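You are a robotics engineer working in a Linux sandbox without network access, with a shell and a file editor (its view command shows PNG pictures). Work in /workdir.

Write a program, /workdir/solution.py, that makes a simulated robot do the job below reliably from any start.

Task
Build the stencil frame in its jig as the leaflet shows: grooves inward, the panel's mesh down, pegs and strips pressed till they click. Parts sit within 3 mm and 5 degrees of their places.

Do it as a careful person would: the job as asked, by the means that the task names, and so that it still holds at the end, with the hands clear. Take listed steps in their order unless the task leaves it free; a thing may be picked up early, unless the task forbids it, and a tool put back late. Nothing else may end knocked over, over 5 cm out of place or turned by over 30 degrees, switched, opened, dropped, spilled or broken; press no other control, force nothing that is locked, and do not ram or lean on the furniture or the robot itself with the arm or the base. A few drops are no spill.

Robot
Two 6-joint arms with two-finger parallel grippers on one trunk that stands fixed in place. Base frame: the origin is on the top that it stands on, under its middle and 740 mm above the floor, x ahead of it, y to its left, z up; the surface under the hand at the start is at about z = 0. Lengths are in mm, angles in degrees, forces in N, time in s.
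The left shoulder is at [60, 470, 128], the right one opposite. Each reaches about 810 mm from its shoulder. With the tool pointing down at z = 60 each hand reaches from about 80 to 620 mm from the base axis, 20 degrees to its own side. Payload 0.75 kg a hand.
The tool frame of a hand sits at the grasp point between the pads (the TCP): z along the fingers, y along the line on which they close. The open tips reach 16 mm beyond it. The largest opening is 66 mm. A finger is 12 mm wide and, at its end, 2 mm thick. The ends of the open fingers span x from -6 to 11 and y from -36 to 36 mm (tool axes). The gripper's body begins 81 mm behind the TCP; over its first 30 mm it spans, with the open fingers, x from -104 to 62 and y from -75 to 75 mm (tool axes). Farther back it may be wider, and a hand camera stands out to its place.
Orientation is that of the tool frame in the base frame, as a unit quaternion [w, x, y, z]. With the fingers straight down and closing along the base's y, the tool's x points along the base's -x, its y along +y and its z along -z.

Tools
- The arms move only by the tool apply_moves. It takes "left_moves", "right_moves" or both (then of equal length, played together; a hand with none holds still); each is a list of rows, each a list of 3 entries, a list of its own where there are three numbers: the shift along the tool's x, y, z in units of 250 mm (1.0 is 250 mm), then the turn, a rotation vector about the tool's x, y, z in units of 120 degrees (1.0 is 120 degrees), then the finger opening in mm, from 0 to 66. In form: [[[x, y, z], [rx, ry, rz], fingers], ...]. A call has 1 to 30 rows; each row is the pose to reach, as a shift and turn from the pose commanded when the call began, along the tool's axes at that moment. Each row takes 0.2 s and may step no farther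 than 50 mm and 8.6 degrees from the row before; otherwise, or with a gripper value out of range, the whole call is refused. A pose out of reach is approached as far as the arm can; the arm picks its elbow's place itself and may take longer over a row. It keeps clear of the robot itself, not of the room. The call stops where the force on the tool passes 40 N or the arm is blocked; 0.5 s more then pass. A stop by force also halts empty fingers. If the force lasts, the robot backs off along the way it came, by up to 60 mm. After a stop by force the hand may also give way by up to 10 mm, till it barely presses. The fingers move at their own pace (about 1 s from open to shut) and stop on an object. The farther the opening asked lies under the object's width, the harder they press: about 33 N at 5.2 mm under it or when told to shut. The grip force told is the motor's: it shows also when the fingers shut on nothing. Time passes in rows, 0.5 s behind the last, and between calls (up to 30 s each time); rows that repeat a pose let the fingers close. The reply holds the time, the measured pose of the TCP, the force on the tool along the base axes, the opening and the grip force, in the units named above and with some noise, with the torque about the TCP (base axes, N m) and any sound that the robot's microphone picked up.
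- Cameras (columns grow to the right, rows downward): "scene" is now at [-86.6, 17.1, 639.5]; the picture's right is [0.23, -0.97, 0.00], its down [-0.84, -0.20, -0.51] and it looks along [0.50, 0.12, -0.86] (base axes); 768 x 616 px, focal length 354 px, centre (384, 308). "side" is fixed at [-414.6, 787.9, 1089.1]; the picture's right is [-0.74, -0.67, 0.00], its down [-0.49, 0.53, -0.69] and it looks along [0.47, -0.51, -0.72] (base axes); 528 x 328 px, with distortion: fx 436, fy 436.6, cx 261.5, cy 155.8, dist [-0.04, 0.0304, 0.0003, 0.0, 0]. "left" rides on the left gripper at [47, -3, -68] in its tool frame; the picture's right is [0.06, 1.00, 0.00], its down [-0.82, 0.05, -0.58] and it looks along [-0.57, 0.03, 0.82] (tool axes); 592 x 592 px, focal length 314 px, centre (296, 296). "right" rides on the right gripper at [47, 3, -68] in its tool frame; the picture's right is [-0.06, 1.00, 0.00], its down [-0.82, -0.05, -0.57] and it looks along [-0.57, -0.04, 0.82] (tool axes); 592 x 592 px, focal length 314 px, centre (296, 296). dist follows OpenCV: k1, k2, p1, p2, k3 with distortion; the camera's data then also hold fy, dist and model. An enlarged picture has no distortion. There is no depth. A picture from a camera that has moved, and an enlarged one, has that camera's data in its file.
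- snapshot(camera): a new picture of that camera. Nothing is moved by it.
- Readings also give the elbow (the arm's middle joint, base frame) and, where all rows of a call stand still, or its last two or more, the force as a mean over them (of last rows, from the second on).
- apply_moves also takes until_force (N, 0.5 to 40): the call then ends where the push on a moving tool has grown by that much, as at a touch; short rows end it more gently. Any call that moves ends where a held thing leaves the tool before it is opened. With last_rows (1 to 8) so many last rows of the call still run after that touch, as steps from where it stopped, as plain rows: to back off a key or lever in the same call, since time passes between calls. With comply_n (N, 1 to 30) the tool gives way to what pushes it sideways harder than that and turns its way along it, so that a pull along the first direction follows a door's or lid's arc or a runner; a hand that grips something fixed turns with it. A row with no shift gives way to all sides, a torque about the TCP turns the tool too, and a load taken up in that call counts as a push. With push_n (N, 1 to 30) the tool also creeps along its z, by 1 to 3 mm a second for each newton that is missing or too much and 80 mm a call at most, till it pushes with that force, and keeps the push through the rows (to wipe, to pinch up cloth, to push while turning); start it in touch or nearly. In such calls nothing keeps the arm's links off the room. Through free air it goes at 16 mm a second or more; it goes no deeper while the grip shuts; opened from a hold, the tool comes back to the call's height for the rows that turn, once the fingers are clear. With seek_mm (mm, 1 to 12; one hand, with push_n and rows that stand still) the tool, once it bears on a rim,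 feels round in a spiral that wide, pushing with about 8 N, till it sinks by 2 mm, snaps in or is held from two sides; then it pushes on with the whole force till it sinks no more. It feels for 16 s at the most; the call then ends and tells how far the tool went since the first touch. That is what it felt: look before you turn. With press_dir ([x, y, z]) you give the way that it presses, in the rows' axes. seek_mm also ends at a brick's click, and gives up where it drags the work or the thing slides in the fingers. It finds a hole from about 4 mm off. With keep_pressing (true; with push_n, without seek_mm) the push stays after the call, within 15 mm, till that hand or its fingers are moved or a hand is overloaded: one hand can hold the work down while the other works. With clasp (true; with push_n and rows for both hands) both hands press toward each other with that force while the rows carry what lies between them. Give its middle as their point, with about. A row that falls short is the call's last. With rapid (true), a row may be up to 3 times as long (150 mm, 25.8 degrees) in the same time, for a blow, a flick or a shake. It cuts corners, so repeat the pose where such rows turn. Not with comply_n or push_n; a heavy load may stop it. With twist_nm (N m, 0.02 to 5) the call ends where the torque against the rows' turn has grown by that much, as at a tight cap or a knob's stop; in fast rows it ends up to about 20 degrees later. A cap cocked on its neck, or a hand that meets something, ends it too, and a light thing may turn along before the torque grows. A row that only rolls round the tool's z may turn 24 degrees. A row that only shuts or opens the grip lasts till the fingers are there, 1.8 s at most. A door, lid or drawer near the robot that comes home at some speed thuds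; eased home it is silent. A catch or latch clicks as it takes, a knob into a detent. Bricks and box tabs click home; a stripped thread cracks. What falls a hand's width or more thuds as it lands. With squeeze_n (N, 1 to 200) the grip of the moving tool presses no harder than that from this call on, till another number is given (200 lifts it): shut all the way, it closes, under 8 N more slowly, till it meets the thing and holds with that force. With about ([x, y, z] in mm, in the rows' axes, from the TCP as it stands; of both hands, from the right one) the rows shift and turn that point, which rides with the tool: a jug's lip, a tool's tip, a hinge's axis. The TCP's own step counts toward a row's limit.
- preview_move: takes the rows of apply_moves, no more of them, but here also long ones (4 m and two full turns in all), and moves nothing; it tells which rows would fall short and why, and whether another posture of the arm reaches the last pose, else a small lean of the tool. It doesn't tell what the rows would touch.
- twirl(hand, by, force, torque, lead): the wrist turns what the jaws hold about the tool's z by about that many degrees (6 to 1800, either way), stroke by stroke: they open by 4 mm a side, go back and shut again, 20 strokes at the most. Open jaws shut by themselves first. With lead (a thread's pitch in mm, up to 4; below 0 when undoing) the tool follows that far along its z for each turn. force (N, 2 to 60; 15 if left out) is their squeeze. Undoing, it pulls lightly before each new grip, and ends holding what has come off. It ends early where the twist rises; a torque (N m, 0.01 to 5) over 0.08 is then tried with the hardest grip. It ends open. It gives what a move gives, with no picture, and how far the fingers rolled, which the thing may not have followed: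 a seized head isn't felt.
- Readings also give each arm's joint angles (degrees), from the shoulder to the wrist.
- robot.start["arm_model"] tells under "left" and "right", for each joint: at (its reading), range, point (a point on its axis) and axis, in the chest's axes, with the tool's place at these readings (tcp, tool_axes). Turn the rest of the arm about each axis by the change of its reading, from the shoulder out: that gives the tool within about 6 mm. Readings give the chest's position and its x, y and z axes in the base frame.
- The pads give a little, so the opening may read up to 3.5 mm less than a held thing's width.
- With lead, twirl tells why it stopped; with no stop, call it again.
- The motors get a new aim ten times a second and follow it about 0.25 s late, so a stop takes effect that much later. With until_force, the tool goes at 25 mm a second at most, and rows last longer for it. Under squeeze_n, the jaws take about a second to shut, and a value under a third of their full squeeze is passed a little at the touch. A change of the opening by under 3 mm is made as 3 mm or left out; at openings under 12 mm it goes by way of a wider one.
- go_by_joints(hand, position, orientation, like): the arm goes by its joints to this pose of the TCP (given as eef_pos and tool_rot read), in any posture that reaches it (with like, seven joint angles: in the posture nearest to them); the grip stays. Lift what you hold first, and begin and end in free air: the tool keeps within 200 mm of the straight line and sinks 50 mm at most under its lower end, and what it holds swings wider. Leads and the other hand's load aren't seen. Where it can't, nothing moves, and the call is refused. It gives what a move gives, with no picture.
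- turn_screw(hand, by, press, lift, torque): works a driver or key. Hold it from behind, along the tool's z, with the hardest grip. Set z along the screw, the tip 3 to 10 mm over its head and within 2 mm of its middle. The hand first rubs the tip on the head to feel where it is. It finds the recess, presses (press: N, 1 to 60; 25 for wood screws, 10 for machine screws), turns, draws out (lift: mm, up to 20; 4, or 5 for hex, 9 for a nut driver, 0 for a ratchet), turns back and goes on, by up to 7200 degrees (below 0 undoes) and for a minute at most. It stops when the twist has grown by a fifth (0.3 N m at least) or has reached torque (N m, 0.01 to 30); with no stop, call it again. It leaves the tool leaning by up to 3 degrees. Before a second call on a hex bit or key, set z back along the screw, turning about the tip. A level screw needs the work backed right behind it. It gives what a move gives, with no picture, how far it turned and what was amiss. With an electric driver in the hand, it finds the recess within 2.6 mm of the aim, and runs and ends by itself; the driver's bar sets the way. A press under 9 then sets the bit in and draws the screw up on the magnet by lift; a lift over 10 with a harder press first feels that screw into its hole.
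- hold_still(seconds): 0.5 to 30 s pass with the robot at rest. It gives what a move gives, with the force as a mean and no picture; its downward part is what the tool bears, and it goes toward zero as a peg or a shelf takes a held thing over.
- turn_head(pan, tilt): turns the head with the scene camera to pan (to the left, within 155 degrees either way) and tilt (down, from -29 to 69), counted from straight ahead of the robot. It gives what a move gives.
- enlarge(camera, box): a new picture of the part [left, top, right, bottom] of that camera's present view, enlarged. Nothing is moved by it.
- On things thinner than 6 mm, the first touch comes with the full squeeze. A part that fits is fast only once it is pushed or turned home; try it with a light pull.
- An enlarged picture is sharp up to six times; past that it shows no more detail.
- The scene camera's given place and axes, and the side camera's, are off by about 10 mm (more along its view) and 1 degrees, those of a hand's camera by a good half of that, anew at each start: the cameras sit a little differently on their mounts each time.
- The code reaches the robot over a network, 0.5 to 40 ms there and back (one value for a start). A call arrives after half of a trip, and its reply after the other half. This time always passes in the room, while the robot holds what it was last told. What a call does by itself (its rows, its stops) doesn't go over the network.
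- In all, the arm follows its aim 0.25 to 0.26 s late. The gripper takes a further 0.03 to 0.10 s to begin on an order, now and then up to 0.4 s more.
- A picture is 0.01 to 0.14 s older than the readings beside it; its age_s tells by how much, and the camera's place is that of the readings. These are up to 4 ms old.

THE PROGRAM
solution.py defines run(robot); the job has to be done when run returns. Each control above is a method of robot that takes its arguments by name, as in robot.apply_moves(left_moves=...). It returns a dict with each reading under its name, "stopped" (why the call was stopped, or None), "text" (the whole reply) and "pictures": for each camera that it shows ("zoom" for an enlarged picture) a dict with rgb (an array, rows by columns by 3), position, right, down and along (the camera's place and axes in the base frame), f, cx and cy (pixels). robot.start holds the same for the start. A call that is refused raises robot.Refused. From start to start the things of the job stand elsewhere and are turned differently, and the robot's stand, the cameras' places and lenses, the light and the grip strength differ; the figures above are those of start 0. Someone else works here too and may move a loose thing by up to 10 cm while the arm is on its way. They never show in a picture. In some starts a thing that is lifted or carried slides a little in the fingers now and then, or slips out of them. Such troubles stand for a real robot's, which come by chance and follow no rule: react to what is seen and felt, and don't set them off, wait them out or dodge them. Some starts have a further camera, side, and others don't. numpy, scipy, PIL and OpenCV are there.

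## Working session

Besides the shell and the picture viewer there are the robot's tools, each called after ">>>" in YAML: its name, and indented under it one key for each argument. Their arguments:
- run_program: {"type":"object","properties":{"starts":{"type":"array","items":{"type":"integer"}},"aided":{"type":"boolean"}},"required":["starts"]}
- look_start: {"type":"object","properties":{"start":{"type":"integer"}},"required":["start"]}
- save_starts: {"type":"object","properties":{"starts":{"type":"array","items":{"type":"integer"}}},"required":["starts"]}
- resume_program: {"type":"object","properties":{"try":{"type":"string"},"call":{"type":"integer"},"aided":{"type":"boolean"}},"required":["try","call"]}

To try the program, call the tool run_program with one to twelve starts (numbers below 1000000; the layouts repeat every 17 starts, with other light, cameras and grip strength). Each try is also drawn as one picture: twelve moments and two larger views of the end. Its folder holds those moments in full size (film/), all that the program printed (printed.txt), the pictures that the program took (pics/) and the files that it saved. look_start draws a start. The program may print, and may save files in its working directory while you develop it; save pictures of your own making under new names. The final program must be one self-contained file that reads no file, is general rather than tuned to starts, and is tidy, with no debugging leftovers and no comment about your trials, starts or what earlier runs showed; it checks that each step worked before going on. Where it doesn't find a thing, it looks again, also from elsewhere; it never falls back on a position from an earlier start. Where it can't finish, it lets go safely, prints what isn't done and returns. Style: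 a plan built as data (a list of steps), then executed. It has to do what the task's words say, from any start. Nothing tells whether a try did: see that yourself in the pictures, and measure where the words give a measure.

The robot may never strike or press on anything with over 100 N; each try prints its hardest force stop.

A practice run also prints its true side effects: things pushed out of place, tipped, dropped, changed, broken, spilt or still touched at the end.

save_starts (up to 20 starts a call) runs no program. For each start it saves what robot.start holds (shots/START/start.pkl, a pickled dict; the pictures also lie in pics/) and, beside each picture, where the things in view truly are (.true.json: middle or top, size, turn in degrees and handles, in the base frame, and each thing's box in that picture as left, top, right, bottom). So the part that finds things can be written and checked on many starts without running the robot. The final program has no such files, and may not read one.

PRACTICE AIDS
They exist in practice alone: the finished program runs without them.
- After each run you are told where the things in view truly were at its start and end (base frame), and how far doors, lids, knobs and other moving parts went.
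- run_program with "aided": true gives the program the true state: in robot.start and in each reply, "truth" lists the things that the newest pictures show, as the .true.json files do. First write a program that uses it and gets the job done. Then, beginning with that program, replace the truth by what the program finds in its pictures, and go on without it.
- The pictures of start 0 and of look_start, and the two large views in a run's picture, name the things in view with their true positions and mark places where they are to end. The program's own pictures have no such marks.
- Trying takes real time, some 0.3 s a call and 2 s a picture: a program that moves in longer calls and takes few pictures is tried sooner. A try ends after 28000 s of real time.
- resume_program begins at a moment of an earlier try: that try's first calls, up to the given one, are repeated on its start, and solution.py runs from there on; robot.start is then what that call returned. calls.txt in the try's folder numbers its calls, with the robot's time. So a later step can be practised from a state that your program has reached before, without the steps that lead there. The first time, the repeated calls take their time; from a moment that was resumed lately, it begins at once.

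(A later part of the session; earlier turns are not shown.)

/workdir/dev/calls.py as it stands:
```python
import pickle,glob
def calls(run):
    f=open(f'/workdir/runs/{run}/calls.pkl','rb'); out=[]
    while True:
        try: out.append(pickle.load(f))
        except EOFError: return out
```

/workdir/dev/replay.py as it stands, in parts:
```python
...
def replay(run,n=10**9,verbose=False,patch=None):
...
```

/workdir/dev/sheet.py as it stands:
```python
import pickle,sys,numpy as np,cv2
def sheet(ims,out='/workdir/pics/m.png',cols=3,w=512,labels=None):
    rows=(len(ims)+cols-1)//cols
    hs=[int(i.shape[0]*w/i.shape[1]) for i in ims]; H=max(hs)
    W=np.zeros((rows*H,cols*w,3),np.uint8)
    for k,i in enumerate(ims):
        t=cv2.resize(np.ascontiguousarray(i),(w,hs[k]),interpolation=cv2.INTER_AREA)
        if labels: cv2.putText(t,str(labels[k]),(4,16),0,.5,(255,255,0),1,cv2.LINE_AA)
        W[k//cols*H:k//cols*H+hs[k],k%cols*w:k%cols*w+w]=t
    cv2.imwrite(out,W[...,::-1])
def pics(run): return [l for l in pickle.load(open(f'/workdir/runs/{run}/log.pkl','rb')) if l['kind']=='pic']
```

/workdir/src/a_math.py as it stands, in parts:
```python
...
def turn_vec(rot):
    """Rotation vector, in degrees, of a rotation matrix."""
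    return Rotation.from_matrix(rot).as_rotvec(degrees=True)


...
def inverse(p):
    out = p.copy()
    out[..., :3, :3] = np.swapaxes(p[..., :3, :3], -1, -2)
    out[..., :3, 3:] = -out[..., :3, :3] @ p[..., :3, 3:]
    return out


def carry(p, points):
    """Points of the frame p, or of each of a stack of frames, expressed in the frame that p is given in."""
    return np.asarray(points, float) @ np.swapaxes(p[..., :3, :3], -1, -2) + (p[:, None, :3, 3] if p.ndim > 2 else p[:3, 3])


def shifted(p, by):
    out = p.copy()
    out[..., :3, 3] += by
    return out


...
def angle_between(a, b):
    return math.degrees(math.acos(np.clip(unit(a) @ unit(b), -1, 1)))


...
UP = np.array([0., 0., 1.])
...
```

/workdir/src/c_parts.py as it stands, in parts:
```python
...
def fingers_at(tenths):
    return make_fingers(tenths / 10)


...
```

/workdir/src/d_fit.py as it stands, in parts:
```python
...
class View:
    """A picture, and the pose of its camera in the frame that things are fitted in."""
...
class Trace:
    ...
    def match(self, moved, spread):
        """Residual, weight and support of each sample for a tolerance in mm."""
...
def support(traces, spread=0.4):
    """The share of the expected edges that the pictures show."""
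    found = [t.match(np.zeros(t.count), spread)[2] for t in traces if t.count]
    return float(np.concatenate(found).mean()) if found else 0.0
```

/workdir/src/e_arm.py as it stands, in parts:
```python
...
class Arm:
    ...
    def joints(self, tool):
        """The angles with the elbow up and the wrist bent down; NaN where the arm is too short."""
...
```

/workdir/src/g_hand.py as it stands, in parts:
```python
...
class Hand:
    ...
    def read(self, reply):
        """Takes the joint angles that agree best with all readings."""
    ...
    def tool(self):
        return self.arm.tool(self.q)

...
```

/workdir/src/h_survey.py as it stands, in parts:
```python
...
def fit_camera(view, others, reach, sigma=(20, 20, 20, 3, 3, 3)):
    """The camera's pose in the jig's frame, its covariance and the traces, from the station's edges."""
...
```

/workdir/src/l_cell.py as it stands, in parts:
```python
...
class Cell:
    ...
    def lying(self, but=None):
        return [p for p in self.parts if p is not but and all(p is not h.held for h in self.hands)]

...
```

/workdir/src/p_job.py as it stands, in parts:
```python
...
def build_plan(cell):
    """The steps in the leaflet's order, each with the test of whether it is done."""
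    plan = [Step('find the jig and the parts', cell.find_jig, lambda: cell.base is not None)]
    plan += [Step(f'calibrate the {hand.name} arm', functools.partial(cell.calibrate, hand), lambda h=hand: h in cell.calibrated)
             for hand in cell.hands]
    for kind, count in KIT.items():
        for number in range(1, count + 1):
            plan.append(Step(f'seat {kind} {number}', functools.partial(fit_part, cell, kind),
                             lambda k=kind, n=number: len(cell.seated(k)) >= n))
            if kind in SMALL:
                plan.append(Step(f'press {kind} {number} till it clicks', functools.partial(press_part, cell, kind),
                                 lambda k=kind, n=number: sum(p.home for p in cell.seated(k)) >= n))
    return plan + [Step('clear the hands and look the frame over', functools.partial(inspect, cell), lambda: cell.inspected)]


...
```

```bash
cd /workdir && cat dev/fits.py; python3 dev/fits.py 018_start2 75 79 80 81 ; awk '/STEP seat strip 4 673/,/TROUBLE seat strip 4 a strip will/' runs/018_start2/out.txt | cut -c1-170 | head -50
```

```text
"""fits.py run n[l|r] ... -> pics/m.png"""
import sys,cv2,os; sys.path.insert(0,'/workdir/dev')
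from sheet import sheet
ims=[];lab=[];run=None
for a in sys.argv[1:]:
    if 'start' in a: run=a; continue
    im=cv2.imread(f'/workdir/runs/{run}/fit{int(a.rstrip("lr")):03d}.jpg')[...,::-1]
    for k in range(im.shape[1]//592):
        if a[-1] in 'lr' and 'lr'[k]!=a[-1]: continue
        ims.append(im[:,592*k:592*k+592]); lab.append(f'{run[4:]} #{a}')
sheet(ims,cols=min(len(ims),int(os.environ.get('C',3))),w=int(os.environ.get('W',420)),labels=lab)
STEP seat strip 4 673 1102.7
  pick strip [-45.97 -78.97  50.2 ] tilt 0.0 cost 2.8 [('left', 23.0, 37.0, 0)]
    lying strip [ 1.81  1.12 -3.58 -0.53 10.32  0.21] 0.85 #80@675
TROUBLE seat strip 4 a strip is no longer where it was 675 [('fit_part', 2145), ('pick_up', 1963), ('watch_lying', 1892)]
    there strip None 0.75 [-0.24 -0.25  0.76  0.14  0.27  0.04]
    there strip None 0.64 [ 0.02  0.13 -0.15  0.06 -0.19  0.03]
  survey [('strip', [247, -211, 8], np.float64(0.74)), ('strip', [308, -4, 17], np.float64(0.64))]
STEP seat strip 4 682 1112.6
  pick strip [ 246.62 -210.95    8.47] tilt 7.94 cost 4.2 [('right', 23.0, 37.0, 17)]
    lying strip [ 0.15 -0.05  0.04 -3.97  1.92  0.55] 0.88 #81@685
    reach 0.57 [ 0.28  0.02  0.57 -0.42  0.13  0.15]
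    close 23.0 22.1 32.8
    fit [-1.54 -0.16  0.96 -4.79  3.1  -0.39] [(86, 1.01)] cam 0.0 #82@690
  plan right inf 9.97 0 [('right', 22.1, 13), ('left', 23.0, 60)]
    fit [-0.07  0.01 -0.18 -0.28  0.47 -0.2 ] [(85, 0.91), (71, 0.59)] cam 0.64 #83@695
    reach 0.4 [-0.33 -0.22 -0.25 -0.06  0.04 -0.18]
    close 23.0 21.8 33.7
    fit [ 0.39  0.06 -0.04 -0.13 -0.33 -0.77] [(70, 0.67), (118, 0.8)] cam 0.42 #84@702
  plan left 4.5 4.5 3 [('left', 21.8, 60)]
    fit [-0.02 -0.3  -0.63  0.71 -0.74  1.79] [(69, 0.67), (177, 0.44)] cam 0.85 #85@710
    fit [ 0.01 -0.34 -0.7   0.74 -0.73  1.9 ] [(69, 0.66), (178, 0.44)] cam 0.8 #86@710
    fit [-0.01  0.44  0.58 -1.98 -7.46 -0.59] [(63, 0.69), (193, 0.2)] cam 0.35 #87@710
    fit [-2.35  0.1   1.66 -5.06  3.56  1.13] [(65, 0.44), (188, 0.12)] cam 0.79 #88@710
    fit [  0.65   0.13   4.61   1.25 -10.03  -0.08] [(58, 0.67), (152, 0.22)] cam 0.51 #89@710
    fit [-0.55  0.5   4.78 -2.43 -7.23  0.77] [(121, 0.13), (196, 0.09)] cam 0.71 #90@710
  HEARD 712 snap
    hover 8.01 [ 2.07  3.43  4.11 -1.88  2.1   0.54]
  STOP 722 stopped in row 5 (left hand): the force on the tool passed its limit at 40 N (the readings are 
    enter 7.07 [ 3.35  5.16 16.07 -1.89  1.47  1.14] [3.12 4.87]
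    holes [0. 0.]
    fit [-0.6   0.64  1.18 -4.78 -0.15 -1.01] [(69, 0.54), (194, 0.52)] cam 0.94 #91@726
    fit [-0.57  0.63  1.18 -4.71 -0.19 -0.96] [(69, 0.53), (194, 0.52)] cam 0.96 #92@726
    fit [ 1.77  0.07 -1.48  0.5  -6.93 -0.98] [(78, 0.58), (216, 0.2)] cam 0.4 #93@726
    fit [-0.79  0.17  0.39 -1.19 11.58 -0.06] [(65, 0.5), (203, 0.47)] cam 0.31 #94@726
    fit [ 0.57 -0.64  7.36  4.1  -5.33  1.06] [(98, 0.39), (112, 0.14)] cam 0.61 #95@726
    fit [-2.77  0.37  2.69  1.23  0.33  1.41] [(113, 0.18), (192, 0.09)] cam 0.6 #96@726
    hover 3.85 [-1.26  1.46  4.45  1.31  0.25 -0.  ]
  STOP 738 stopped in row 5 (left hand): the force on the tool passed its limit at 40 N (the readings are 
    enter 7.16 [ 0.27  2.61 16.16  0.63 -0.89  0.5 ] [0.41 2.75]
    holes [0. 0.]
    fit [-1.56 -0.33 -2.92  5.09 -0.35  0.52] [(68, 0.72), (182, 0.44)] cam 1.32 #97@742
    fit [-1.56 -0.33 -2.97  5.1  -0.32  0.5 ] [(68, 0.72), (182, 0.44)] cam 1.35 #98@742
    fit [-0.09 -0.07 -2.07  2.35 -5.38 -1.25] [(62, 0.58), (194, 0.21)] cam 1.37 #99@742
    fit [-1.94  0.14  0.32 -1.39  2.95 -0.15] [(79, 0.44), (197, 0.13)] cam 1.47 #100@742
    fit [ 0.95  0.12  1.95  2.12 -4.27 -2.54] [(96, 0.54), (106, 0.18)] cam 0.36 #101@742
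    fit [-2.92  0.2   4.52 -1.57 -5.69 -0.38] [(123, 0.19), (189, 0.08)] cam 0.98 #102@742
  STOP 744 stopped in row 3 (left hand): the force on the tool passed its limit at 40 N (the readings are 
    hover inf [ 1.42  0.41  5.34 -0.14 -0.74 -0.03]
    enter 8.91 [ 2.68  2.6  17.91 -0.32 -1.8   0.45] [2.94 2.53]
    holes [0. 0.]
```

View /workdir/pics/m.png

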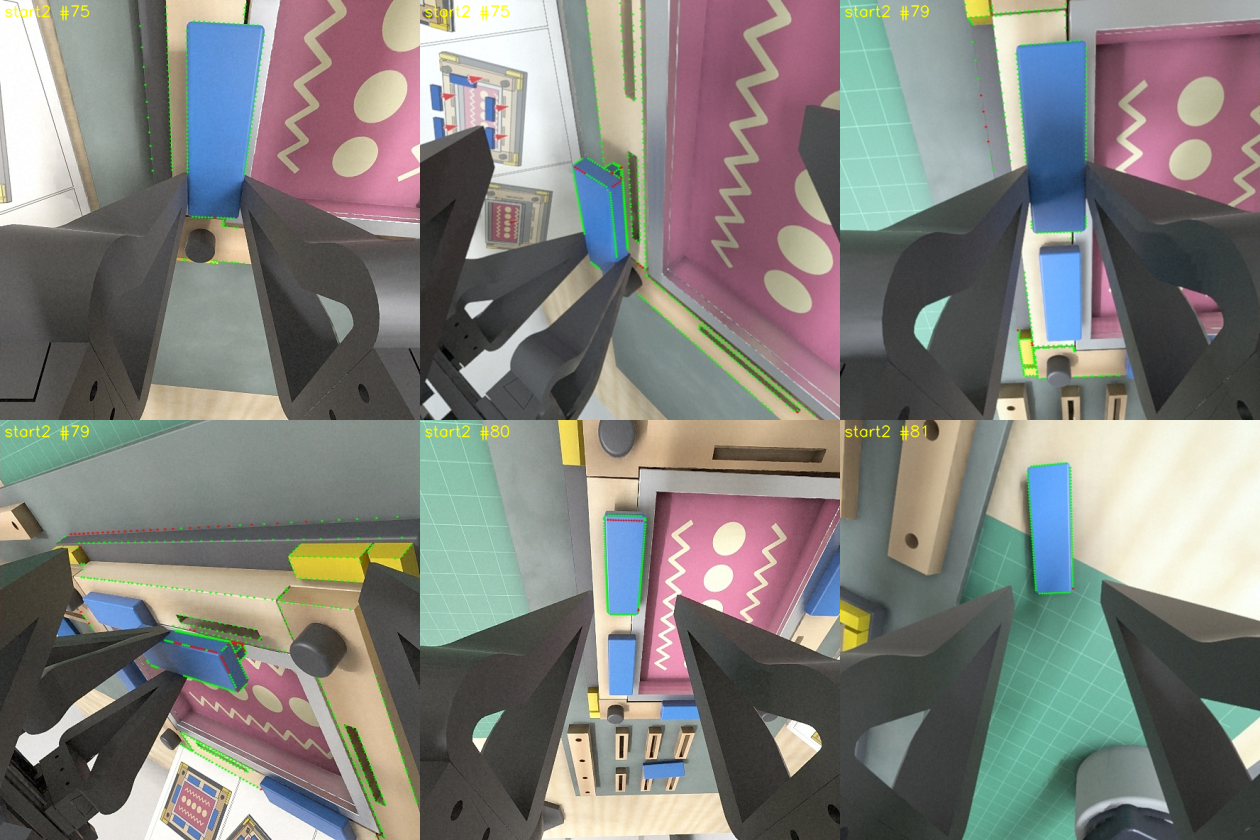

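```bash
cd /workdir && cat dev/replay.py dev/build.py; cat dev/dry.py | head -80
```

```text
"""replay(run, n): runs the try's solution.py on the recorded replies till call n (or the end); gives its globals and frames."""
import sys,glob,os,json,pickle,cv2,numpy as np; sys.path.insert(0,'/workdir/dev')
from calls import calls
class Halt(BaseException): pass
def replay(run,n=10**9,verbose=False,patch=None):
    C=calls(run); files=[f for f in sorted(glob.glob(f'/workdir/runs/{run}/pics/*.png'),key=lambda f:int(os.path.basename(f).split('_')[0])) if int(os.path.basename(f).split('_')[0])>0]
    src=open(f'/workdir/runs/{run}/solution.py').read().replace('run = _wrap(run)','')
    G={'__name__':'sol'}; exec(compile(src,f'/workdir/runs/{run}/solution.py','exec'),G)
    G['say']=(lambda *a:print(*[round(float(x),2) if isinstance(x,(float,np.floating)) else x for x in a])) if verbose else lambda *a:None
    G['show']=lambda *a:''; G['keep']=lambda *a:''
    if patch: patch(G)
    class R:
        Refused=RuntimeError; start=C[0][2]; i=0; n=0; k=0; clock=0
        def __getattr__(s,name):
            def call(**kw):
                if s.n>=n or s.i+1>=len(C): raise Halt
                s.i+=1; nm,kw0,rep=C[s.i]
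                if nm!=name: print('DIVERGED at',s.i,nm,name); raise Halt
                if isinstance(rep,str): raise RuntimeError(rep)
                s.n+=1
                for cam,p in rep['pictures'].items():
                    while not files[s.k].endswith(f'_{cam}.png'): s.k+=1
                    p['rgb']=cv2.imread(files[s.k])[...,::-1].copy(); p['file']=files[s.k]; s.k+=1
                return rep
            return call
    F={}
    try: G['run'](R())
    except BaseException as e:
        if not isinstance(e,Halt): print('raised',repr(e))
        tb=e.__traceback__
        while tb: F[tb.tb_frame.f_code.co_name]=tb.tb_frame.f_locals; tb=tb.tb_next
    return G,F
import glob,sys
extra=sys.argv[1:]
head=open('/workdir/src/0_head.py').read()
body=[open(f).read().strip('\n') for f in sorted(glob.glob('/workdir/src/*.py'))[1:]]
txt=head.strip('\n')+'\n\n\n'+'\n\n\n'.join(body)+'\n'
for e in extra: txt+='\n\n'+open(e).read()
open('/workdir/solution.py','w').write(txt); print(len(txt.splitlines()),'lines')
"""Dry run: ideal arms, blank pictures, vision returns its guess."""
import sys; sys.path.insert(0,'/workdir/dev')
import load, traceback
from load import *
G=load._G
L=pickle.load(open('/workdir/dev/layouts.pkl','rb')); start0=pickle.load(open('/workdir/shots/0/start.pkl','rb'))
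V='-v' in sys.argv
G['say']=lambda *a: print(*[round(float(x),2) if isinstance(x,(float,np.floating)) else x for x in a]) if V else None
G['show']=lambda t:''
class Fake:
    Refused=RuntimeError
    def __init__(s):
        s.start=start0; s.n=0; s.rows=0; s.pics=0; s.arms={'left':Arm(1),'right':Arm(-1)}; s.open={'left':66,'right':66}; s.width={'left':0,'right':0}; s.cmd={}; s.q={}
    def reply(s):
        r={'stopped':None,'text':'','sound':''}
        for h in s.cell.hands:
            t=h.nominal.tool(s.q[h.name]); n=h.name
            r.update({n+'_joint angles':np.insert(s.q[n]*h.signs,2,0),n+'_eef_pos':t[:3,3],n+'_tool_rot':np.roll(Rotation.from_matrix(t[:3,:3]).as_quat(),1),n+'_grip_width':s.open[n],n+'_grasp_force':0,n+'_ft_force':0})
        return r
    def move(s,n,t):
        h=s.cell.hands[n=='right']; c=h.nominal.joints(t); assert np.isfinite(c).all(),'unreachable'
        s.cmd[n]=t; lo,hi=c+h.trail(c,1),c+h.trail(c,-1); s.q[n]=np.clip(s.q[n],lo,hi)
    def go_by_joints(s,hand,position,orientation,like): s.move(hand,pose(Rotation.from_quat(np.roll(orientation,-1)).as_matrix(),position)); s.n+=1; return s.reply()
    def apply_moves(s,**k):
        s.n+=1
        for key,rows in k.items():
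            n=key[:-6]; c=last=s.cmd[n]; s.rows+=len(rows)
            for a,b,o in rows:
                t=c@pose(turn(np.array(b)*120),np.array(a)*250); d=gap(last,t); assert norm(d[:3])<50 and norm(d[3:])<8.6 and type(o) is float; last=t; s.move(n,t)
                if o>s.width[n]: s.width[n]=0
                s.open[n]=max(o,s.width[n])
        return s.reply()
    def snapshot(s,camera,box=None):
        s.pics+=1; h=s.cell.hands[camera=='right']; t=h.nominal.tool(s.q[camera])@h.nominal.mount
        return {'pictures':{'zoom' if box else camera:dict(rgb=np.zeros((592,592,3),np.uint8),f=314*(2 if box else 1),cx=296,cy=296,position=t[:3,3],right=t[:3,0],down=t[:3,1],along=t[:3,2])}}
    enlarge=snapshot
def fake(s):
    r=Fake(); r.clock=0; c=r.cell=Cell(r); base=c.base=true_base(s); c.calibrated=c.hands
    c.scenery=[(x,ORIGIN) for x in (CORNERS,RACKS,JIG,BACKDROP)]+[(PEDESTALS,base)]
    c.fixed=Terrain().plus([(BOARD,ORIGIN),(POLE,base)]+c.scenery)
    for h in c.hands: h.arm=Arm(h.side,base); h.q=r.q[h.name]=c.parked(h)
    for h in c.hands: h.anchor(c.parked(h))
    c.parts=[Part(k,a) for k,a in L[s]]; return c,r
G['blame']=lambda e:[(f.name,f.lineno) for f in traceback.extract_tb(e.__traceback__)[1:]] if isinstance(e,Trouble) else traceback.format_exc()
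G['say']=lambda *a: print(*[round(float(x),2) if isinstance(x,(float,np.floating)) else x for x in a]) if V or a[0]=='TROUBLE' else None
Cell.head_view=lambda c:[c.park(h) for h in c.hands]
G['search']=lambda *a:[]
_bear=Hand.bear_down
def bear(h,tool,point,forces,lowest):
    z=_bear(h,tool,point,forces,lowest); h.clicked=h.held is None; return z
Hand.bear_down=bear
G['support']=lambda *a:.9
G['rated']=lambda kind,guess,*a,**k: Part(kind,guess,.9,100)
if '-f' in sys.argv:
    Look.fit=lambda s,guess,pivot,doubt,reach,held:(.9,guess,[v.camera for v in s.views],[b.pose for b in s.bars])
    G['fit_pose']=lambda *a:(0,0)
Cell.sight=lambda *a:True
_close=G['close_on']
def close_on(hand,part,hold): hand.robot.width[hand.name]=hold.width; _close(hand,part,hold)
G['close_on']=close_on
if __name__=='__main__':
  for s in [int(a) for a in sys.argv[1:] if a[0]!='-'] or range(17):
    c,r=fake(s); t0=time.time()
    if '-d' in sys.argv:
        _bring=G.setdefault('_bring',G['bring']); seen=set()
        def flaky(cell,part):
            if id(part) not in seen: seen.add(id(part)); raise Trouble('test')
            _bring(cell,part)
        G['bring']=flaky
    plan=build_plan(c); execute(c,plan); print([p.name for p in plan if not p.done()],end=' ')
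    print(s,'calls',r.n,'rows',r.rows,'pics',r.pics,'cpu',round(time.time()-t0),flush=True)
```

```bash
cd /workdir && cat dev/calls.py; cat > dev/drift.py <<'EOF'
"""drift.py run: where the station is seen by each hand picture, against the first calibration."""
import sys; sys.path.insert(0,'/workdir/dev')
from replay import *
run=sys.argv[1]
txt=open(f'/workdir/runs/{run}/out.txt').read().splitlines()
steps=[(int(l.split()[-2]),' '.join(l.split()[1:-2]).replace(' till it clicks','')) for l in txt if l.startswith('STEP')]
n0=[n for n,s in steps if s.startswith('seat')][0]
G,F=replay(run,n0); cell=F['execute']['cell']; globals().update({k:v for k,v in G.items() if k[0]!='_' and k not in('run','steps','calls','replay')})
C=calls(run); files=[f for f in sorted(glob.glob(f'/workdir/runs/{run}/pics/*.png'),key=lambda f:int(os.path.basename(f).split('_')[0])) if int(os.path.basename(f).split('_')[0])>0]
k=0;n=0;last=None;shift=np.zeros(3);acc={}
for nm,kw,rep in C[1:]:
    if isinstance(rep,str): continue
    n+=1
    for cam,p in rep['pictures'].items():
        while not files[k].endswith(f'_{cam}.png'): k+=1
        f=files[k]; k+=1
        if n>n0 and cam in('left','right'):
            h=cell.hands[cam=='right']; p['rgb']=cv2.imread(f)[...,::-1].copy(); v=View(p,tint=h.tint)
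            q=h.nominal.joints(v.told@inverse(h.nominal.mount)); cam0=h.arm.tool(q)@h.arm.mount; v.camera=shifted(cam0,shift*(1,1,0))
            v.hiding=[(fingers_at(300),inverse(h.arm.mount),8)]
            c,cov,tr=fit_camera(v,[],4,sigma=(6,6,.5,.15,.15,1))
            if support(tr)>.35 and sum(t.count for t in tr)>60 and np.sqrt(cov[0,0]+cov[1,1])<.25:
                D=cam0@inverse(c); st=[s for m,s in steps if m<=n][-1]
                d=carry(cam0@inverse(c),c[:3,3]*(1,1,0)+(0,0,30))-(c[:3,3]*(1,1,0)+(0,0,30))
                acc.setdefault(st,[]).append(np.r_[D[:2,3],turn_vec(D[:3,:3])[2]]); shift=np.r_[-np.median(acc[st],0)[:2],0]
print(run,' | '.join(f"{s[5:].replace('short ','s').replace('long ','l')} {np.median(a,0).round(1).tolist()}" for s,a in acc.items()))
EOF
export OMP_NUM_THREADS=1; (for s in 0 1 3; do python3 dev/drift.py 018_start$s; done > /tmp/a.txt &  for s in 2 6 13; do python3 dev/drift.py 018_start$s; done > /tmp/b.txt; wait); cat /tmp/a.txt /tmp/b.txt
```

```text
import pickle,glob
def calls(run):
    f=open(f'/workdir/runs/{run}/calls.pkl','rb'); out=[]
    while True:
        try: out.append(pickle.load(f))
        except EOFError: return out
018_start0 
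018_start1 peg 3 [-0.4, 0.4, 0.0]
calibrate the right arm: the right camera cannot make out the jig
calibrate the right arm: the right camera cannot make out the jig
calibrate the right arm: the right camera cannot make out the jig
018_start3 
018_start2 peg 1 [0.3, 0.3, -0.1] | strip 4 [-0.3, 0.4, -0.0]
018_start6 peg 1 [0.8, 0.3, -0.1] | peg 4 [0.2, -0.3, 0.1]
calibrate the left arm: the left camera cannot make out the jig
018_start13 sbar 1 [0.5, 0.2, 0.0] | sbar 2 [0.2, -0.7, 0.1]
```

```bash
cd /workdir && python3 - <<'EOF'
s=open('dev/drift.py').read()
s=s.replace("if support(tr)>.35 and sum(t.count for t in tr)>60 and np.sqrt(cov[0,0]+cov[1,1])<.25:","if tr[0].count>25 and support(tr[:1])>.35:")
s=s.replace("sigma=(6,6,.5,.15,.15,1)","sigma=(6,6,.3,.05,.05,.3)")
open('dev/drift.py','w').write(s)
EOF
export OMP_NUM_THREADS=1; (for s in 0 1 3; do python3 dev/drift.py 018_start$s; done > /tmp/a.txt &  for s in 2 6 13; do python3 dev/drift.py 018_start$s; done > /tmp/b.txt; wait); cat /tmp/a.txt /tmp/b.txt | grep 018 | sed 's/, /,/g'
```

```text
018_start0 lbar 1 [-0.1,-0.1,0.0] | lbar 2 [-0.0,0.3,-0.1] | sbar 1 [0.2,0.5,-0.1] | sbar 2 [-1.3,-2.4,-0.4] | peg 1 [-0.3,-0.4,0.0] | peg 2 [-0.4,-0.4,0.0] | peg 3 [0.2,0.5,-0.0]
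018_start1 lbar 1 [-0.1,0.1,-0.0] | lbar 2 [-0.0,-0.1,-0.0] | sbar 1 [0.5,0.1,-0.1] | sbar 2 [0.2,-0.1,0.0] | peg 1 [0.2,0.0,-0.1] | peg 2 [-0.4,0.4,0.0] | peg 3 [-0.0,-0.1,-0.0] | panel 1 [1.1,-0.3,-0.0]
018_start3 lbar 1 [-0.4,0.7,-0.0] | lbar 2 [-0.3,0.0,0.0] | sbar 1 [-0.1,-0.9,-0.0] | sbar 2 [-0.1,0.6,0.1] | peg 1 [-0.4,-1.2,0.1] | peg 2 [0.4,-1.3,0.2] | peg 4 [-0.9,-1.4,0.1]
018_start2 lbar 1 [-0.4,-0.1,0.1] | lbar 2 [-0.3,0.3,0.0] | sbar 1 [-0.1,0.3,-0.0] | sbar 2 [0.2,-0.0,0.1] | peg 1 [0.0,0.2,0.0] | peg 2 [-0.0,-0.1,0.0] | peg 3 [-0.4,-0.4,-0.0] | peg 4 [-0.0,-0.7,0.1] | panel 1 [-0.7,-1.6,0.4] | strip 1 [-0.7,-1.6,0.4] | strip 4 [-0.0,-0.1,-0.0]
018_start6 lbar 1 [-0.3,0.1,0.0] | lbar 2 [0.2,-0.5,0.1] | sbar 1 [0.3,-0.2,-0.1] | sbar 2 [0.3,0.5,-0.0] | peg 1 [0.5,0.2,-0.0] | peg 2 [-0.1,-0.6,0.0] | peg 3 [0.4,-0.3,-0.0] | peg 4 [0.3,-0.3,-0.0] | panel 1 [1.2,-0.4,0.0]
018_start13 lbar 1 [-0.3,0.5,-0.0] | lbar 2 [-0.4,0.4,0.1] | sbar 1 [0.6,1.3,-0.1] | sbar 2 [-0.0,0.8,0.1] | peg 2 [0.9,0.1,-0.0] | peg 3 [0.4,-0.4,-0.0] | peg 4 [-0.1,0.2,0.0] | strip 1 [0.1,0.2,-0.1] | strip 3 [0.8,0.4,0.0] | strip 5 [1.2,-0.5,-0.0] | strip 6 [1.0,-0.2,0.0]
```

```bash
cd /workdir && W=400 C=4 python3 dev/fits.py 018_start0 37 38 39 && python3 - <<'EOF'
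import sys; sys.path.insert(0,'dev')
from calls import calls
import numpy as np
C=[c for c in calls('018_start0') if not isinstance(c[2],str)]
for i in range(327,336):
    n,kw,r=C[i]
    if n=='apply_moves': print(i,n,len(list(kw.values())[0]),r['right_eef_pos'],r['right_ft_force'],r['right_grip_width'],r.get('heard'),(r['stopped'] or '')[:60])
    else: print(i,n)
EOF
grep -i "peg" shots/0/pics/*scene.true.json | head -3; python3 -c "
import json,glob
for t in json.load(open(glob.glob('/workdir/shots/0/pics/*scene.true.json')[0])):
    print({k:v for k,v in t.items() if k!='box'}) if 'peg' in t.get('name','') or 'board' in t.get('name','') or 'jig' in t.get('name','') else 0
" | cut -c1-200
```

```text
327 snapshot
328 apply_moves 4 [294.0, -291.8, 65.5] [0.4, 1.4, 5.5] 31.6 None 
329 apply_moves 5 [294.7, -290.6, 47.3] [2.0, 0.3, 6.4] 31.6 None 
330 apply_moves 3 [294.5, -290.3, 47.0] [0.3, -0.7, 5.4] 16.0 None 
331 apply_moves 7 [290.7, -288.8, 69.8] [5.3, 8.8, -29.8] 16.0 None 
332 snapshot
333 apply_moves 21 [304.7, -256.8, 79.8] [-3.5, -3.2, -2.1] 0.0 None stopped in row 5 (right hand): the held thing left the tool;
334 apply_moves 5 [304.7, -256.8, 79.8] [-3.9, -3.8, -1.7] 0.0 None 
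335 go_by_joints
{"time_s": 0.0, "things": [{"name": "long frame bar", "centre": [233.0, 467.0, 19.0], "size": [260.0, 34.0, 20.0], "yaw": 97.0, "tilt": 0, "foot_top_z": [9.0, 29.0], "box": [146, 279, 273, 306]}, {"name": "short frame bar", "centre": [448.0, -215.0, 19.0], "size": [200.0, 34.0, 20.0], "yaw": -90.0, "tilt": 0, "foot_top_z": [9.0, 29.0], "box": [494, 252, 590, 283]}, {"name": "long frame bar", "centre": [299.0, 380.0, 19.0], "size": [260.0, 34.0, 20.0], "yaw": -90.0, "tilt": 0, "foot_top_z": [9.0, 29.0], "box": [202, 258, 320, 294]}, {"name": "short frame bar", "centre": [510.0, -215.0, 19.0], "size": [200.0, 34.0, 20.0], "yaw": -90.0, "tilt": 0, "foot_top_z": [9.0, 29.0], "box": [495, 232, 588, 260]}, {"name": "stencil panel", "centre": [501.0, 436.0, 19.0], "size": [199.0, 139.0, 20.0], "yaw": -39.0, "tilt": 0, "foot_top_z": [9.0, 29.0], "box": [220, 172, 319, 242]}, {"name": "corner peg", "centre": [153.0, -102.0, 9.0], "size": [18.0, 18.0, 30.0], "yaw": 139.0, "tilt": 92, "foot_top_z": [0.0, 19.0], "box": [467, 380, 483, 395]}, {"name": "corner peg", "centre": [142.0, -178.0, 9.0], "size": [18.0, 18.0, 30.0], "yaw": -147.0, "tilt": 92, "foot_top_z": [-3.0, 21.0], "box": [509, 394, 528, 405]}, {"name": "corner peg", "centre": [243.0, -349.0, 18.0], "size": [18.0, 18.0, 30.0], "yaw": 122.0, "tilt": 92, "foot_top_z": [7.0, 29.0], "box": [603, 358, 621, 374]}, {"name": "corner peg", "centre": [295.0, -289.0, 25.0], "size": [18.0, 18.0, 30.0], "yaw": -106.0, "tilt": 0, "foot_top_z": [10.0, 40.0], "box": [576, 327, 589, 338]}, {"name": "locking strip", "centre": [295.0, -155.0, 21.0], "size": [68.0, 23.0, 17.0], "yaw": -90.0, "tilt": 0, "foot_top_z": [12.0, 29.0], "box": [492, 313, 528, 330]}, {"name": "locking strip", "centre": [348.0, -357.0, 18.0], "size":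 [68.0, 23.0, 17.0], "yaw": 144.0, "tilt": 0, "foot_top_z": [9.0, 26.0], "box": [598, 305, 628, 333]}, {"name": "locking strip", "centre": [342.0, -155.0, 21.0], "size": [68.0, 23.0, 17.0], "yaw": -90.0, "tilt": 0, "foot_top_z": [12.0, 29.0], "box": [494, 294, 529, 310]}, {"name": "locking strip", "centre": [593.0, -218.0, 9.0], "size": [68.0, 23.0, 17.0], "yaw": -170.0, "tilt": 0, "foot_top_z": [0.0, 17.0], "box": [532, 212, 548, 236]}, {"name": "locking strip", "centre": [166.0, -326.0, 9.0], "size": [68.0, 23.0, 17.0], "yaw": 2.0, "tilt": 0, "foot_top_z": [0.0, 17.0], "box": [594, 385, 613, 426]}, {"name": "locking strip", "centre": [389.0, -275.0, 21.0], "size": [68.0, 23.0, 17.0], "yaw": -90.0, "tilt": 0, "foot_top_z": [12.0, 29.0], "box": [553, 286, 589, 302]}, {"name": "frame jig", "centre": [370.0, 80.0, 21.0], "size": [292.0, 232.0, 23.0], "yaw": -90.0, "tilt": 0, "foot_top_z": [9.0, 32.0], "box": [321, 221, 474, 334]}]}Traceback (most recent call last):
  File "<string>", line 4, in <module>
    print({k:v for k,v in t.items() if k!='box'}) if 'peg' in t.get('name','') or 'board' in t.get('name','') or 'jig' in t.get('name','') else 0
                                                              ^^^^^
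AttributeError: 'str' object has no attribute 'get'
```

View /workdir/pics/m.png

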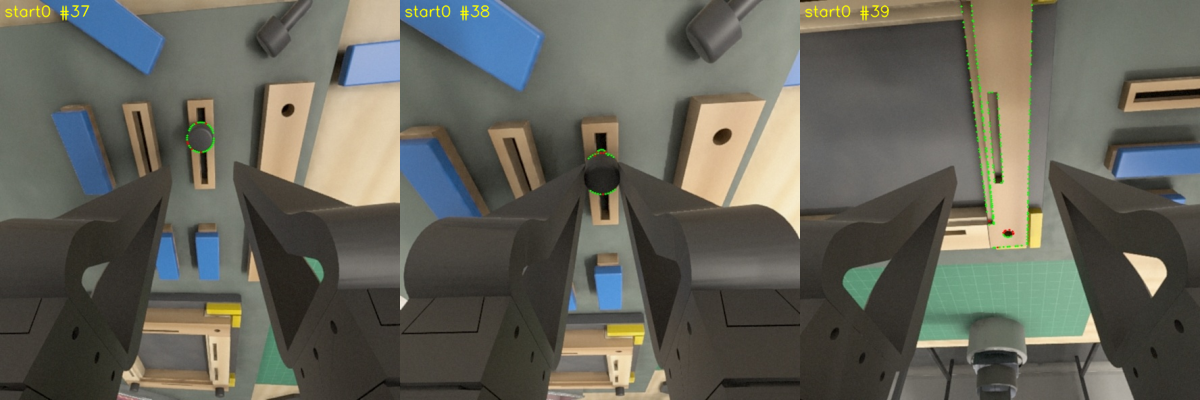

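```bash
cd /workdir && grep -m3 "  survey" runs/018_start0/out.txt | sed 's/np.float64//g' | cut -c1-520; cat > /tmp/t.py <<'EOF'
import sys; sys.path.insert(0,'/workdir/dev')
from load import *
L=pickle.load(open('/workdir/dev/layouts.pkl','rb'))
for s in range(17):
    print(s,[(a[:3,3].round().astype(int).tolist(),round(angle_between(a[:3,2],UP))) for k,a in L[s] if k=='peg' and (angle_between(a[:3,2],UP)<60 or angle_between(a[:3,2],UP)>120 or a[2,3]>19)])
EOF
python3 /tmp/t.py; ls shots
```

```text
  survey [('short bar', [295, 78, 19], 0.84), ('long bar', [-301, -71, 18], 0.76), ('short bar', [295, 140, 19], 0.72), ('long bar', [-388, -137, 18], 0.72), ('panel', [-356, 130, 19], 0.7), ('strip', [355, 19, 20], (0.94)), ('strip', [235, -75, 20], (0.89)), ('strip', [437, -22, 17], (0.84)), ('strip', [406, -205, 9], (0.83)), ('strip', [298, 223, 8], (0.65)), ('strip', [235, -30, 22], (0.8)), ('peg', [259, -228, 9], (0.86)), ('peg', [429, -127, 18], (0.73)), ('peg', [369, -76, 26], (0.71)), ('peg', [182, -217, 9]
  survey [('panel', [-356, 130, 19], 0.7), ('strip', [235, -75, 20], (0.89)), ('strip', [406, -205, 9], (0.83)), ('strip', [298, 223, 8], (0.65)), ('strip', [235, -30, 22], (0.8)), ('short bar', [112, -3, 33], 0.89), ('strip', [354, 14, 20], (0.92)), ('strip', [445, -30, 15], (0.44)), ('peg', [427, -132, 18], (0.72)), ('peg', [369, -79, 25], (0.5))]
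  survey [('panel', [-356, 130, 19], 0.7), ('strip', [235, -75, 20], (0.89)), ('strip', [406, -205, 9], (0.83)), ('strip', [298, 223, 8], (0.65)), ('strip', [235, -30, 22], (0.8)), ('short bar', [-80, -238, 10], 0.89), ('strip', [354, 14, 20], (0.92)), ('strip', [445, -30, 15], (0.44)), ('peg', [427, -132, 18], (0.72)), ('peg', [369, -79, 25], (0.5))]
0 [([368, -76, 27], 1)]
1 []
2 []
3 [([458, -134, 15], 180)]
4 [([258, -175, 14], 180), ([355, -206, 14], 180)]
5 []
6 [([374, -177, 15], 180)]
7 []
8 [([357, -113, 19], 95)]
9 []
10 []
11 []
12 [([184, -186, 14], 180)]
13 [([313, 200, 15], 179)]
14 [([417, -178, 15], 179)]
15 []
16 []
0
1
10
11
12
13
14
15
16
2
3
4
5
6
7
8
9
```

```bash
cd /workdir && cat > /tmp/t.py <<'EOF'
import sys; sys.path.insert(0,'/workdir/dev')
from replay import *
from sheet import sheet
ims=[];lab=[]
def patch(G):
    C=G['Cell']; old=C.sight
    def sight(s,hand,view,reach):
        c0=view.camera; pred=hand.tool@hand.arm.mount
        cam,cov,tr=G['fit_camera'](view,[p.body for p in s.lying()],reach)
        ok=old(s,hand,view,reach)
        print(hand.name,ok,round(G['support'](tr),2),[(t.count,round(G['support']([t]),2)) for t in tr],'aim',G['gap'](pred,c0)[3:].round(1),'fit',G['gap'](pred,cam).round(1))
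        if hand.name==sys.argv[3]:
            im=view.rgb.copy()
            for t in tr:
                if t.count:
                    for p,q in zip(t.pixel,t.match(np.zeros(t.count),.4)[2]): cv2.circle(im,tuple(p.round().astype(int).tolist()),2,(0,255,0) if q>.3 else (255,0,0),-1)
            ims.append(im); lab.append(str(len(ims)))
        return ok
    C.sight=sight
replay(sys.argv[1],int(sys.argv[2]),patch=patch)
sheet(ims[:8],cols=4,w=330,labels=lab[:8])
EOF
OMP_NUM_THREADS=1 python3 /tmp/t.py 018_start13 33 left;  OMP_NUM_THREADS=1 python3 /tmp/t.py 018_start3 85 right | grep -v ^left
```

```text
left False 0.3 [(220, 0.2), (220, 0.42), (145, 0.31), (72, 0.2)] aim [ 3.9 -1.4  0.7] fit [ 8.  -1.3 12.1  4.3  0.6  1.2]
left False 0.25 [(220, 0.35), (220, 0.22), (178, 0.22), (148, 0.2)] aim [3.6 0.8 2.4] fit [ 5.1 -1.1  3.   3.8  1.8  1.9]
left True 0.46 [(220, 0.44), (220, 0.53), (101, 0.41), (58, 0.32)] aim [-0.7  2.  -0.8] fit [ 7.5  5.  -4.4 -0.8  2.4 -2.4]
left False 0.29 [(220, 0.32), (220, 0.3), (114, 0.26), (50, 0.2)] aim [ 0.7 -2.7 -1. ] fit [ 0.8 15.5  1.9 -1.8 -2.  -1.9]
left False 0.26 [(220, 0.24), (149, 0.26), (60, 0.22), (28, 0.46)] aim [-0.2 -0.7  0. ] fit [12.2 -2.5  4.1  1.2  0.5 -0.2]
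left True 0.7 [(220, 0.73), (220, 0.82), (133, 0.49), (101, 0.64)] aim [ 2.3 -2.  -2.3] fit [ 6.9 -6.4  8.1  1.1 -1.6 -0.6]
left True 0.49 [(220, 0.36), (220, 0.72), (117, 0.29), (81, 0.48)] aim [ 0.5  0.2 -0.3] fit [ 7.4 -3.   4.7  0.4  0.1  0.2]
left True 0.76 [(220, 0.79), (168, 0.82), (92, 0.6), (38, 0.72)] aim [ 1.5 -1.3 -1.4] fit [ 8.3  2.7  6.3 -0.7 -0.1 -0.4]
left False 0.26 [(220, 0.25), (201, 0.33), (159, 0.23), (84, 0.15)] aim [0. 0. 0.] fit [-6.4  3.5 -5.3  0.3 -1.4 -0.1]
calibrate the left arm: the left camera cannot make out the jig
right False 0.12 [(220, 0.13), (220, 0.09), (89, 0.1), (78, 0.2)] aim [-0.3  6.7  0.2] fit [ 0.2  1.8 -4.2 -0.   6.5 -0.7]
right False 0.14 [(220, 0.12), (220, 0.19), (84, 0.09), (49, 0.17)] aim [1.  3.8 3. ] fit [-2.5 10.   6.1 -1.2  3.7  3. ]
right False 0.08 [(220, 0.07), (28, 0.11), (134, 0.07), (70, 0.11)] aim [ 6.6  1.3 -0.6] fit [ 3.8 -2.5 -4.7  6.6  2.3 -0.5]
right False 0.1 [(220, 0.11), (220, 0.05), (107, 0.14), (58, 0.15)] aim [ 0.2 -6.1  0.6] fit [ -1.  -11.1  -9.9   1.7  -5.   -0.4]
right False 0.24 [(220, 0.28), (220, 0.13), (182, 0.24), (136, 0.33)] aim [-2.9  7.   5.8] fit [-2.4 -7.7 -4.6 -1.5  6.5  5.1]
right False 0.37 [(220, 0.46), (220, 0.24), (86, 0.45), (71, 0.37)] aim [ 1.7 -1.5 -0.9] fit [ -2.2 -28.    0.3   5.5  -2.1  -2.5]
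right True 0.69 [(220, 0.75), (65, 0.74), (40, 0.34), (36, 0.63)] aim [-0.9  4.1 -1.3] fit [-10.9 -27.7  -2.4   4.9   3.2  -0.7]
right True 0.52 [(198, 0.63), (0, 0.0), (34, 0.21), (40, 0.25)] aim [0.9 1.3 0. ] fit [ 0.2 -3.7  2.2  0.8  0.3  0.6]
right True 0.62 [(220, 0.69), (200, 0.75), (120, 0.31), (66, 0.55)] aim [-0.4  0.2  0.4] fit [ 7.2 -5.7 -3.3  0.8  0.3 -0.2]
calibrate the right arm: the right camera cannot make out the jig
right False 0.15 [(220, 0.2), (220, 0.13), (90, 0.1), (76, 0.12)] aim [-0.8  6.2 -0.3] fit [ 23.9 -19.3  -6.3   2.3   8.6  -0.9]
right False 0.18 [(170, 0.21), (0, 0.0), (114, 0.14), (42, 0.18)] aim [-1.2  1.3  1. ] fit [  1.4  -9.  -15.8   2.5   2.4   0.7]
right False 0.12 [(220, 0.12), (220, 0.13), (115, 0.09), (51, 0.18)] aim [-3.9  0.2  1.5] fit [ 6.9 -8.4 -3.5 -2.9  2.4  0.6]
right False 0.14 [(220, 0.17), (97, 0.0), (66, 0.2), (69, 0.19)] aim [-1.1 -5.8  2.4] fit [-0.4  0.2  3.7 -2.  -6.2  1.3]
right False 0.36 [(220, 0.41), (178, 0.34), (172, 0.31), (117, 0.37)] aim [ 0.3 -1.4 -1.3] fit [-11.5 -25.1  -4.9   2.9  -2.4  -3.8]
right True 0.65 [(220, 0.68), (220, 0.74), (107, 0.38), (76, 0.7)] aim [ 0.9 -0.1 -0.8] fit [ -3.4 -31.5  -7.4   5.2   0.5  -2.9]
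right False 0.36 [(220, 0.51), (80, 0.14), (41, 0.15), (46, 0.15)] aim [ 1.8 -1.1  1.2] fit [-10.5 -18.7  -1.6   4.4  -1.7   2. ]
right True 0.6 [(220, 0.64), (220, 0.77), (120, 0.24), (95, 0.54)] aim [0.9 1.4 1. ] fit [ -7.7 -12.7  -0.    1.4  -0.5   0. ]
right True 0.58 [(220, 0.63), (152, 0.79), (166, 0.34), (106, 0.53)] aim [0. 0. 0.] fit [ 1.  -1.7 -3.5 -0.5  0.2  0.2]
calibrate the right arm: the right camera cannot make out the jig
```

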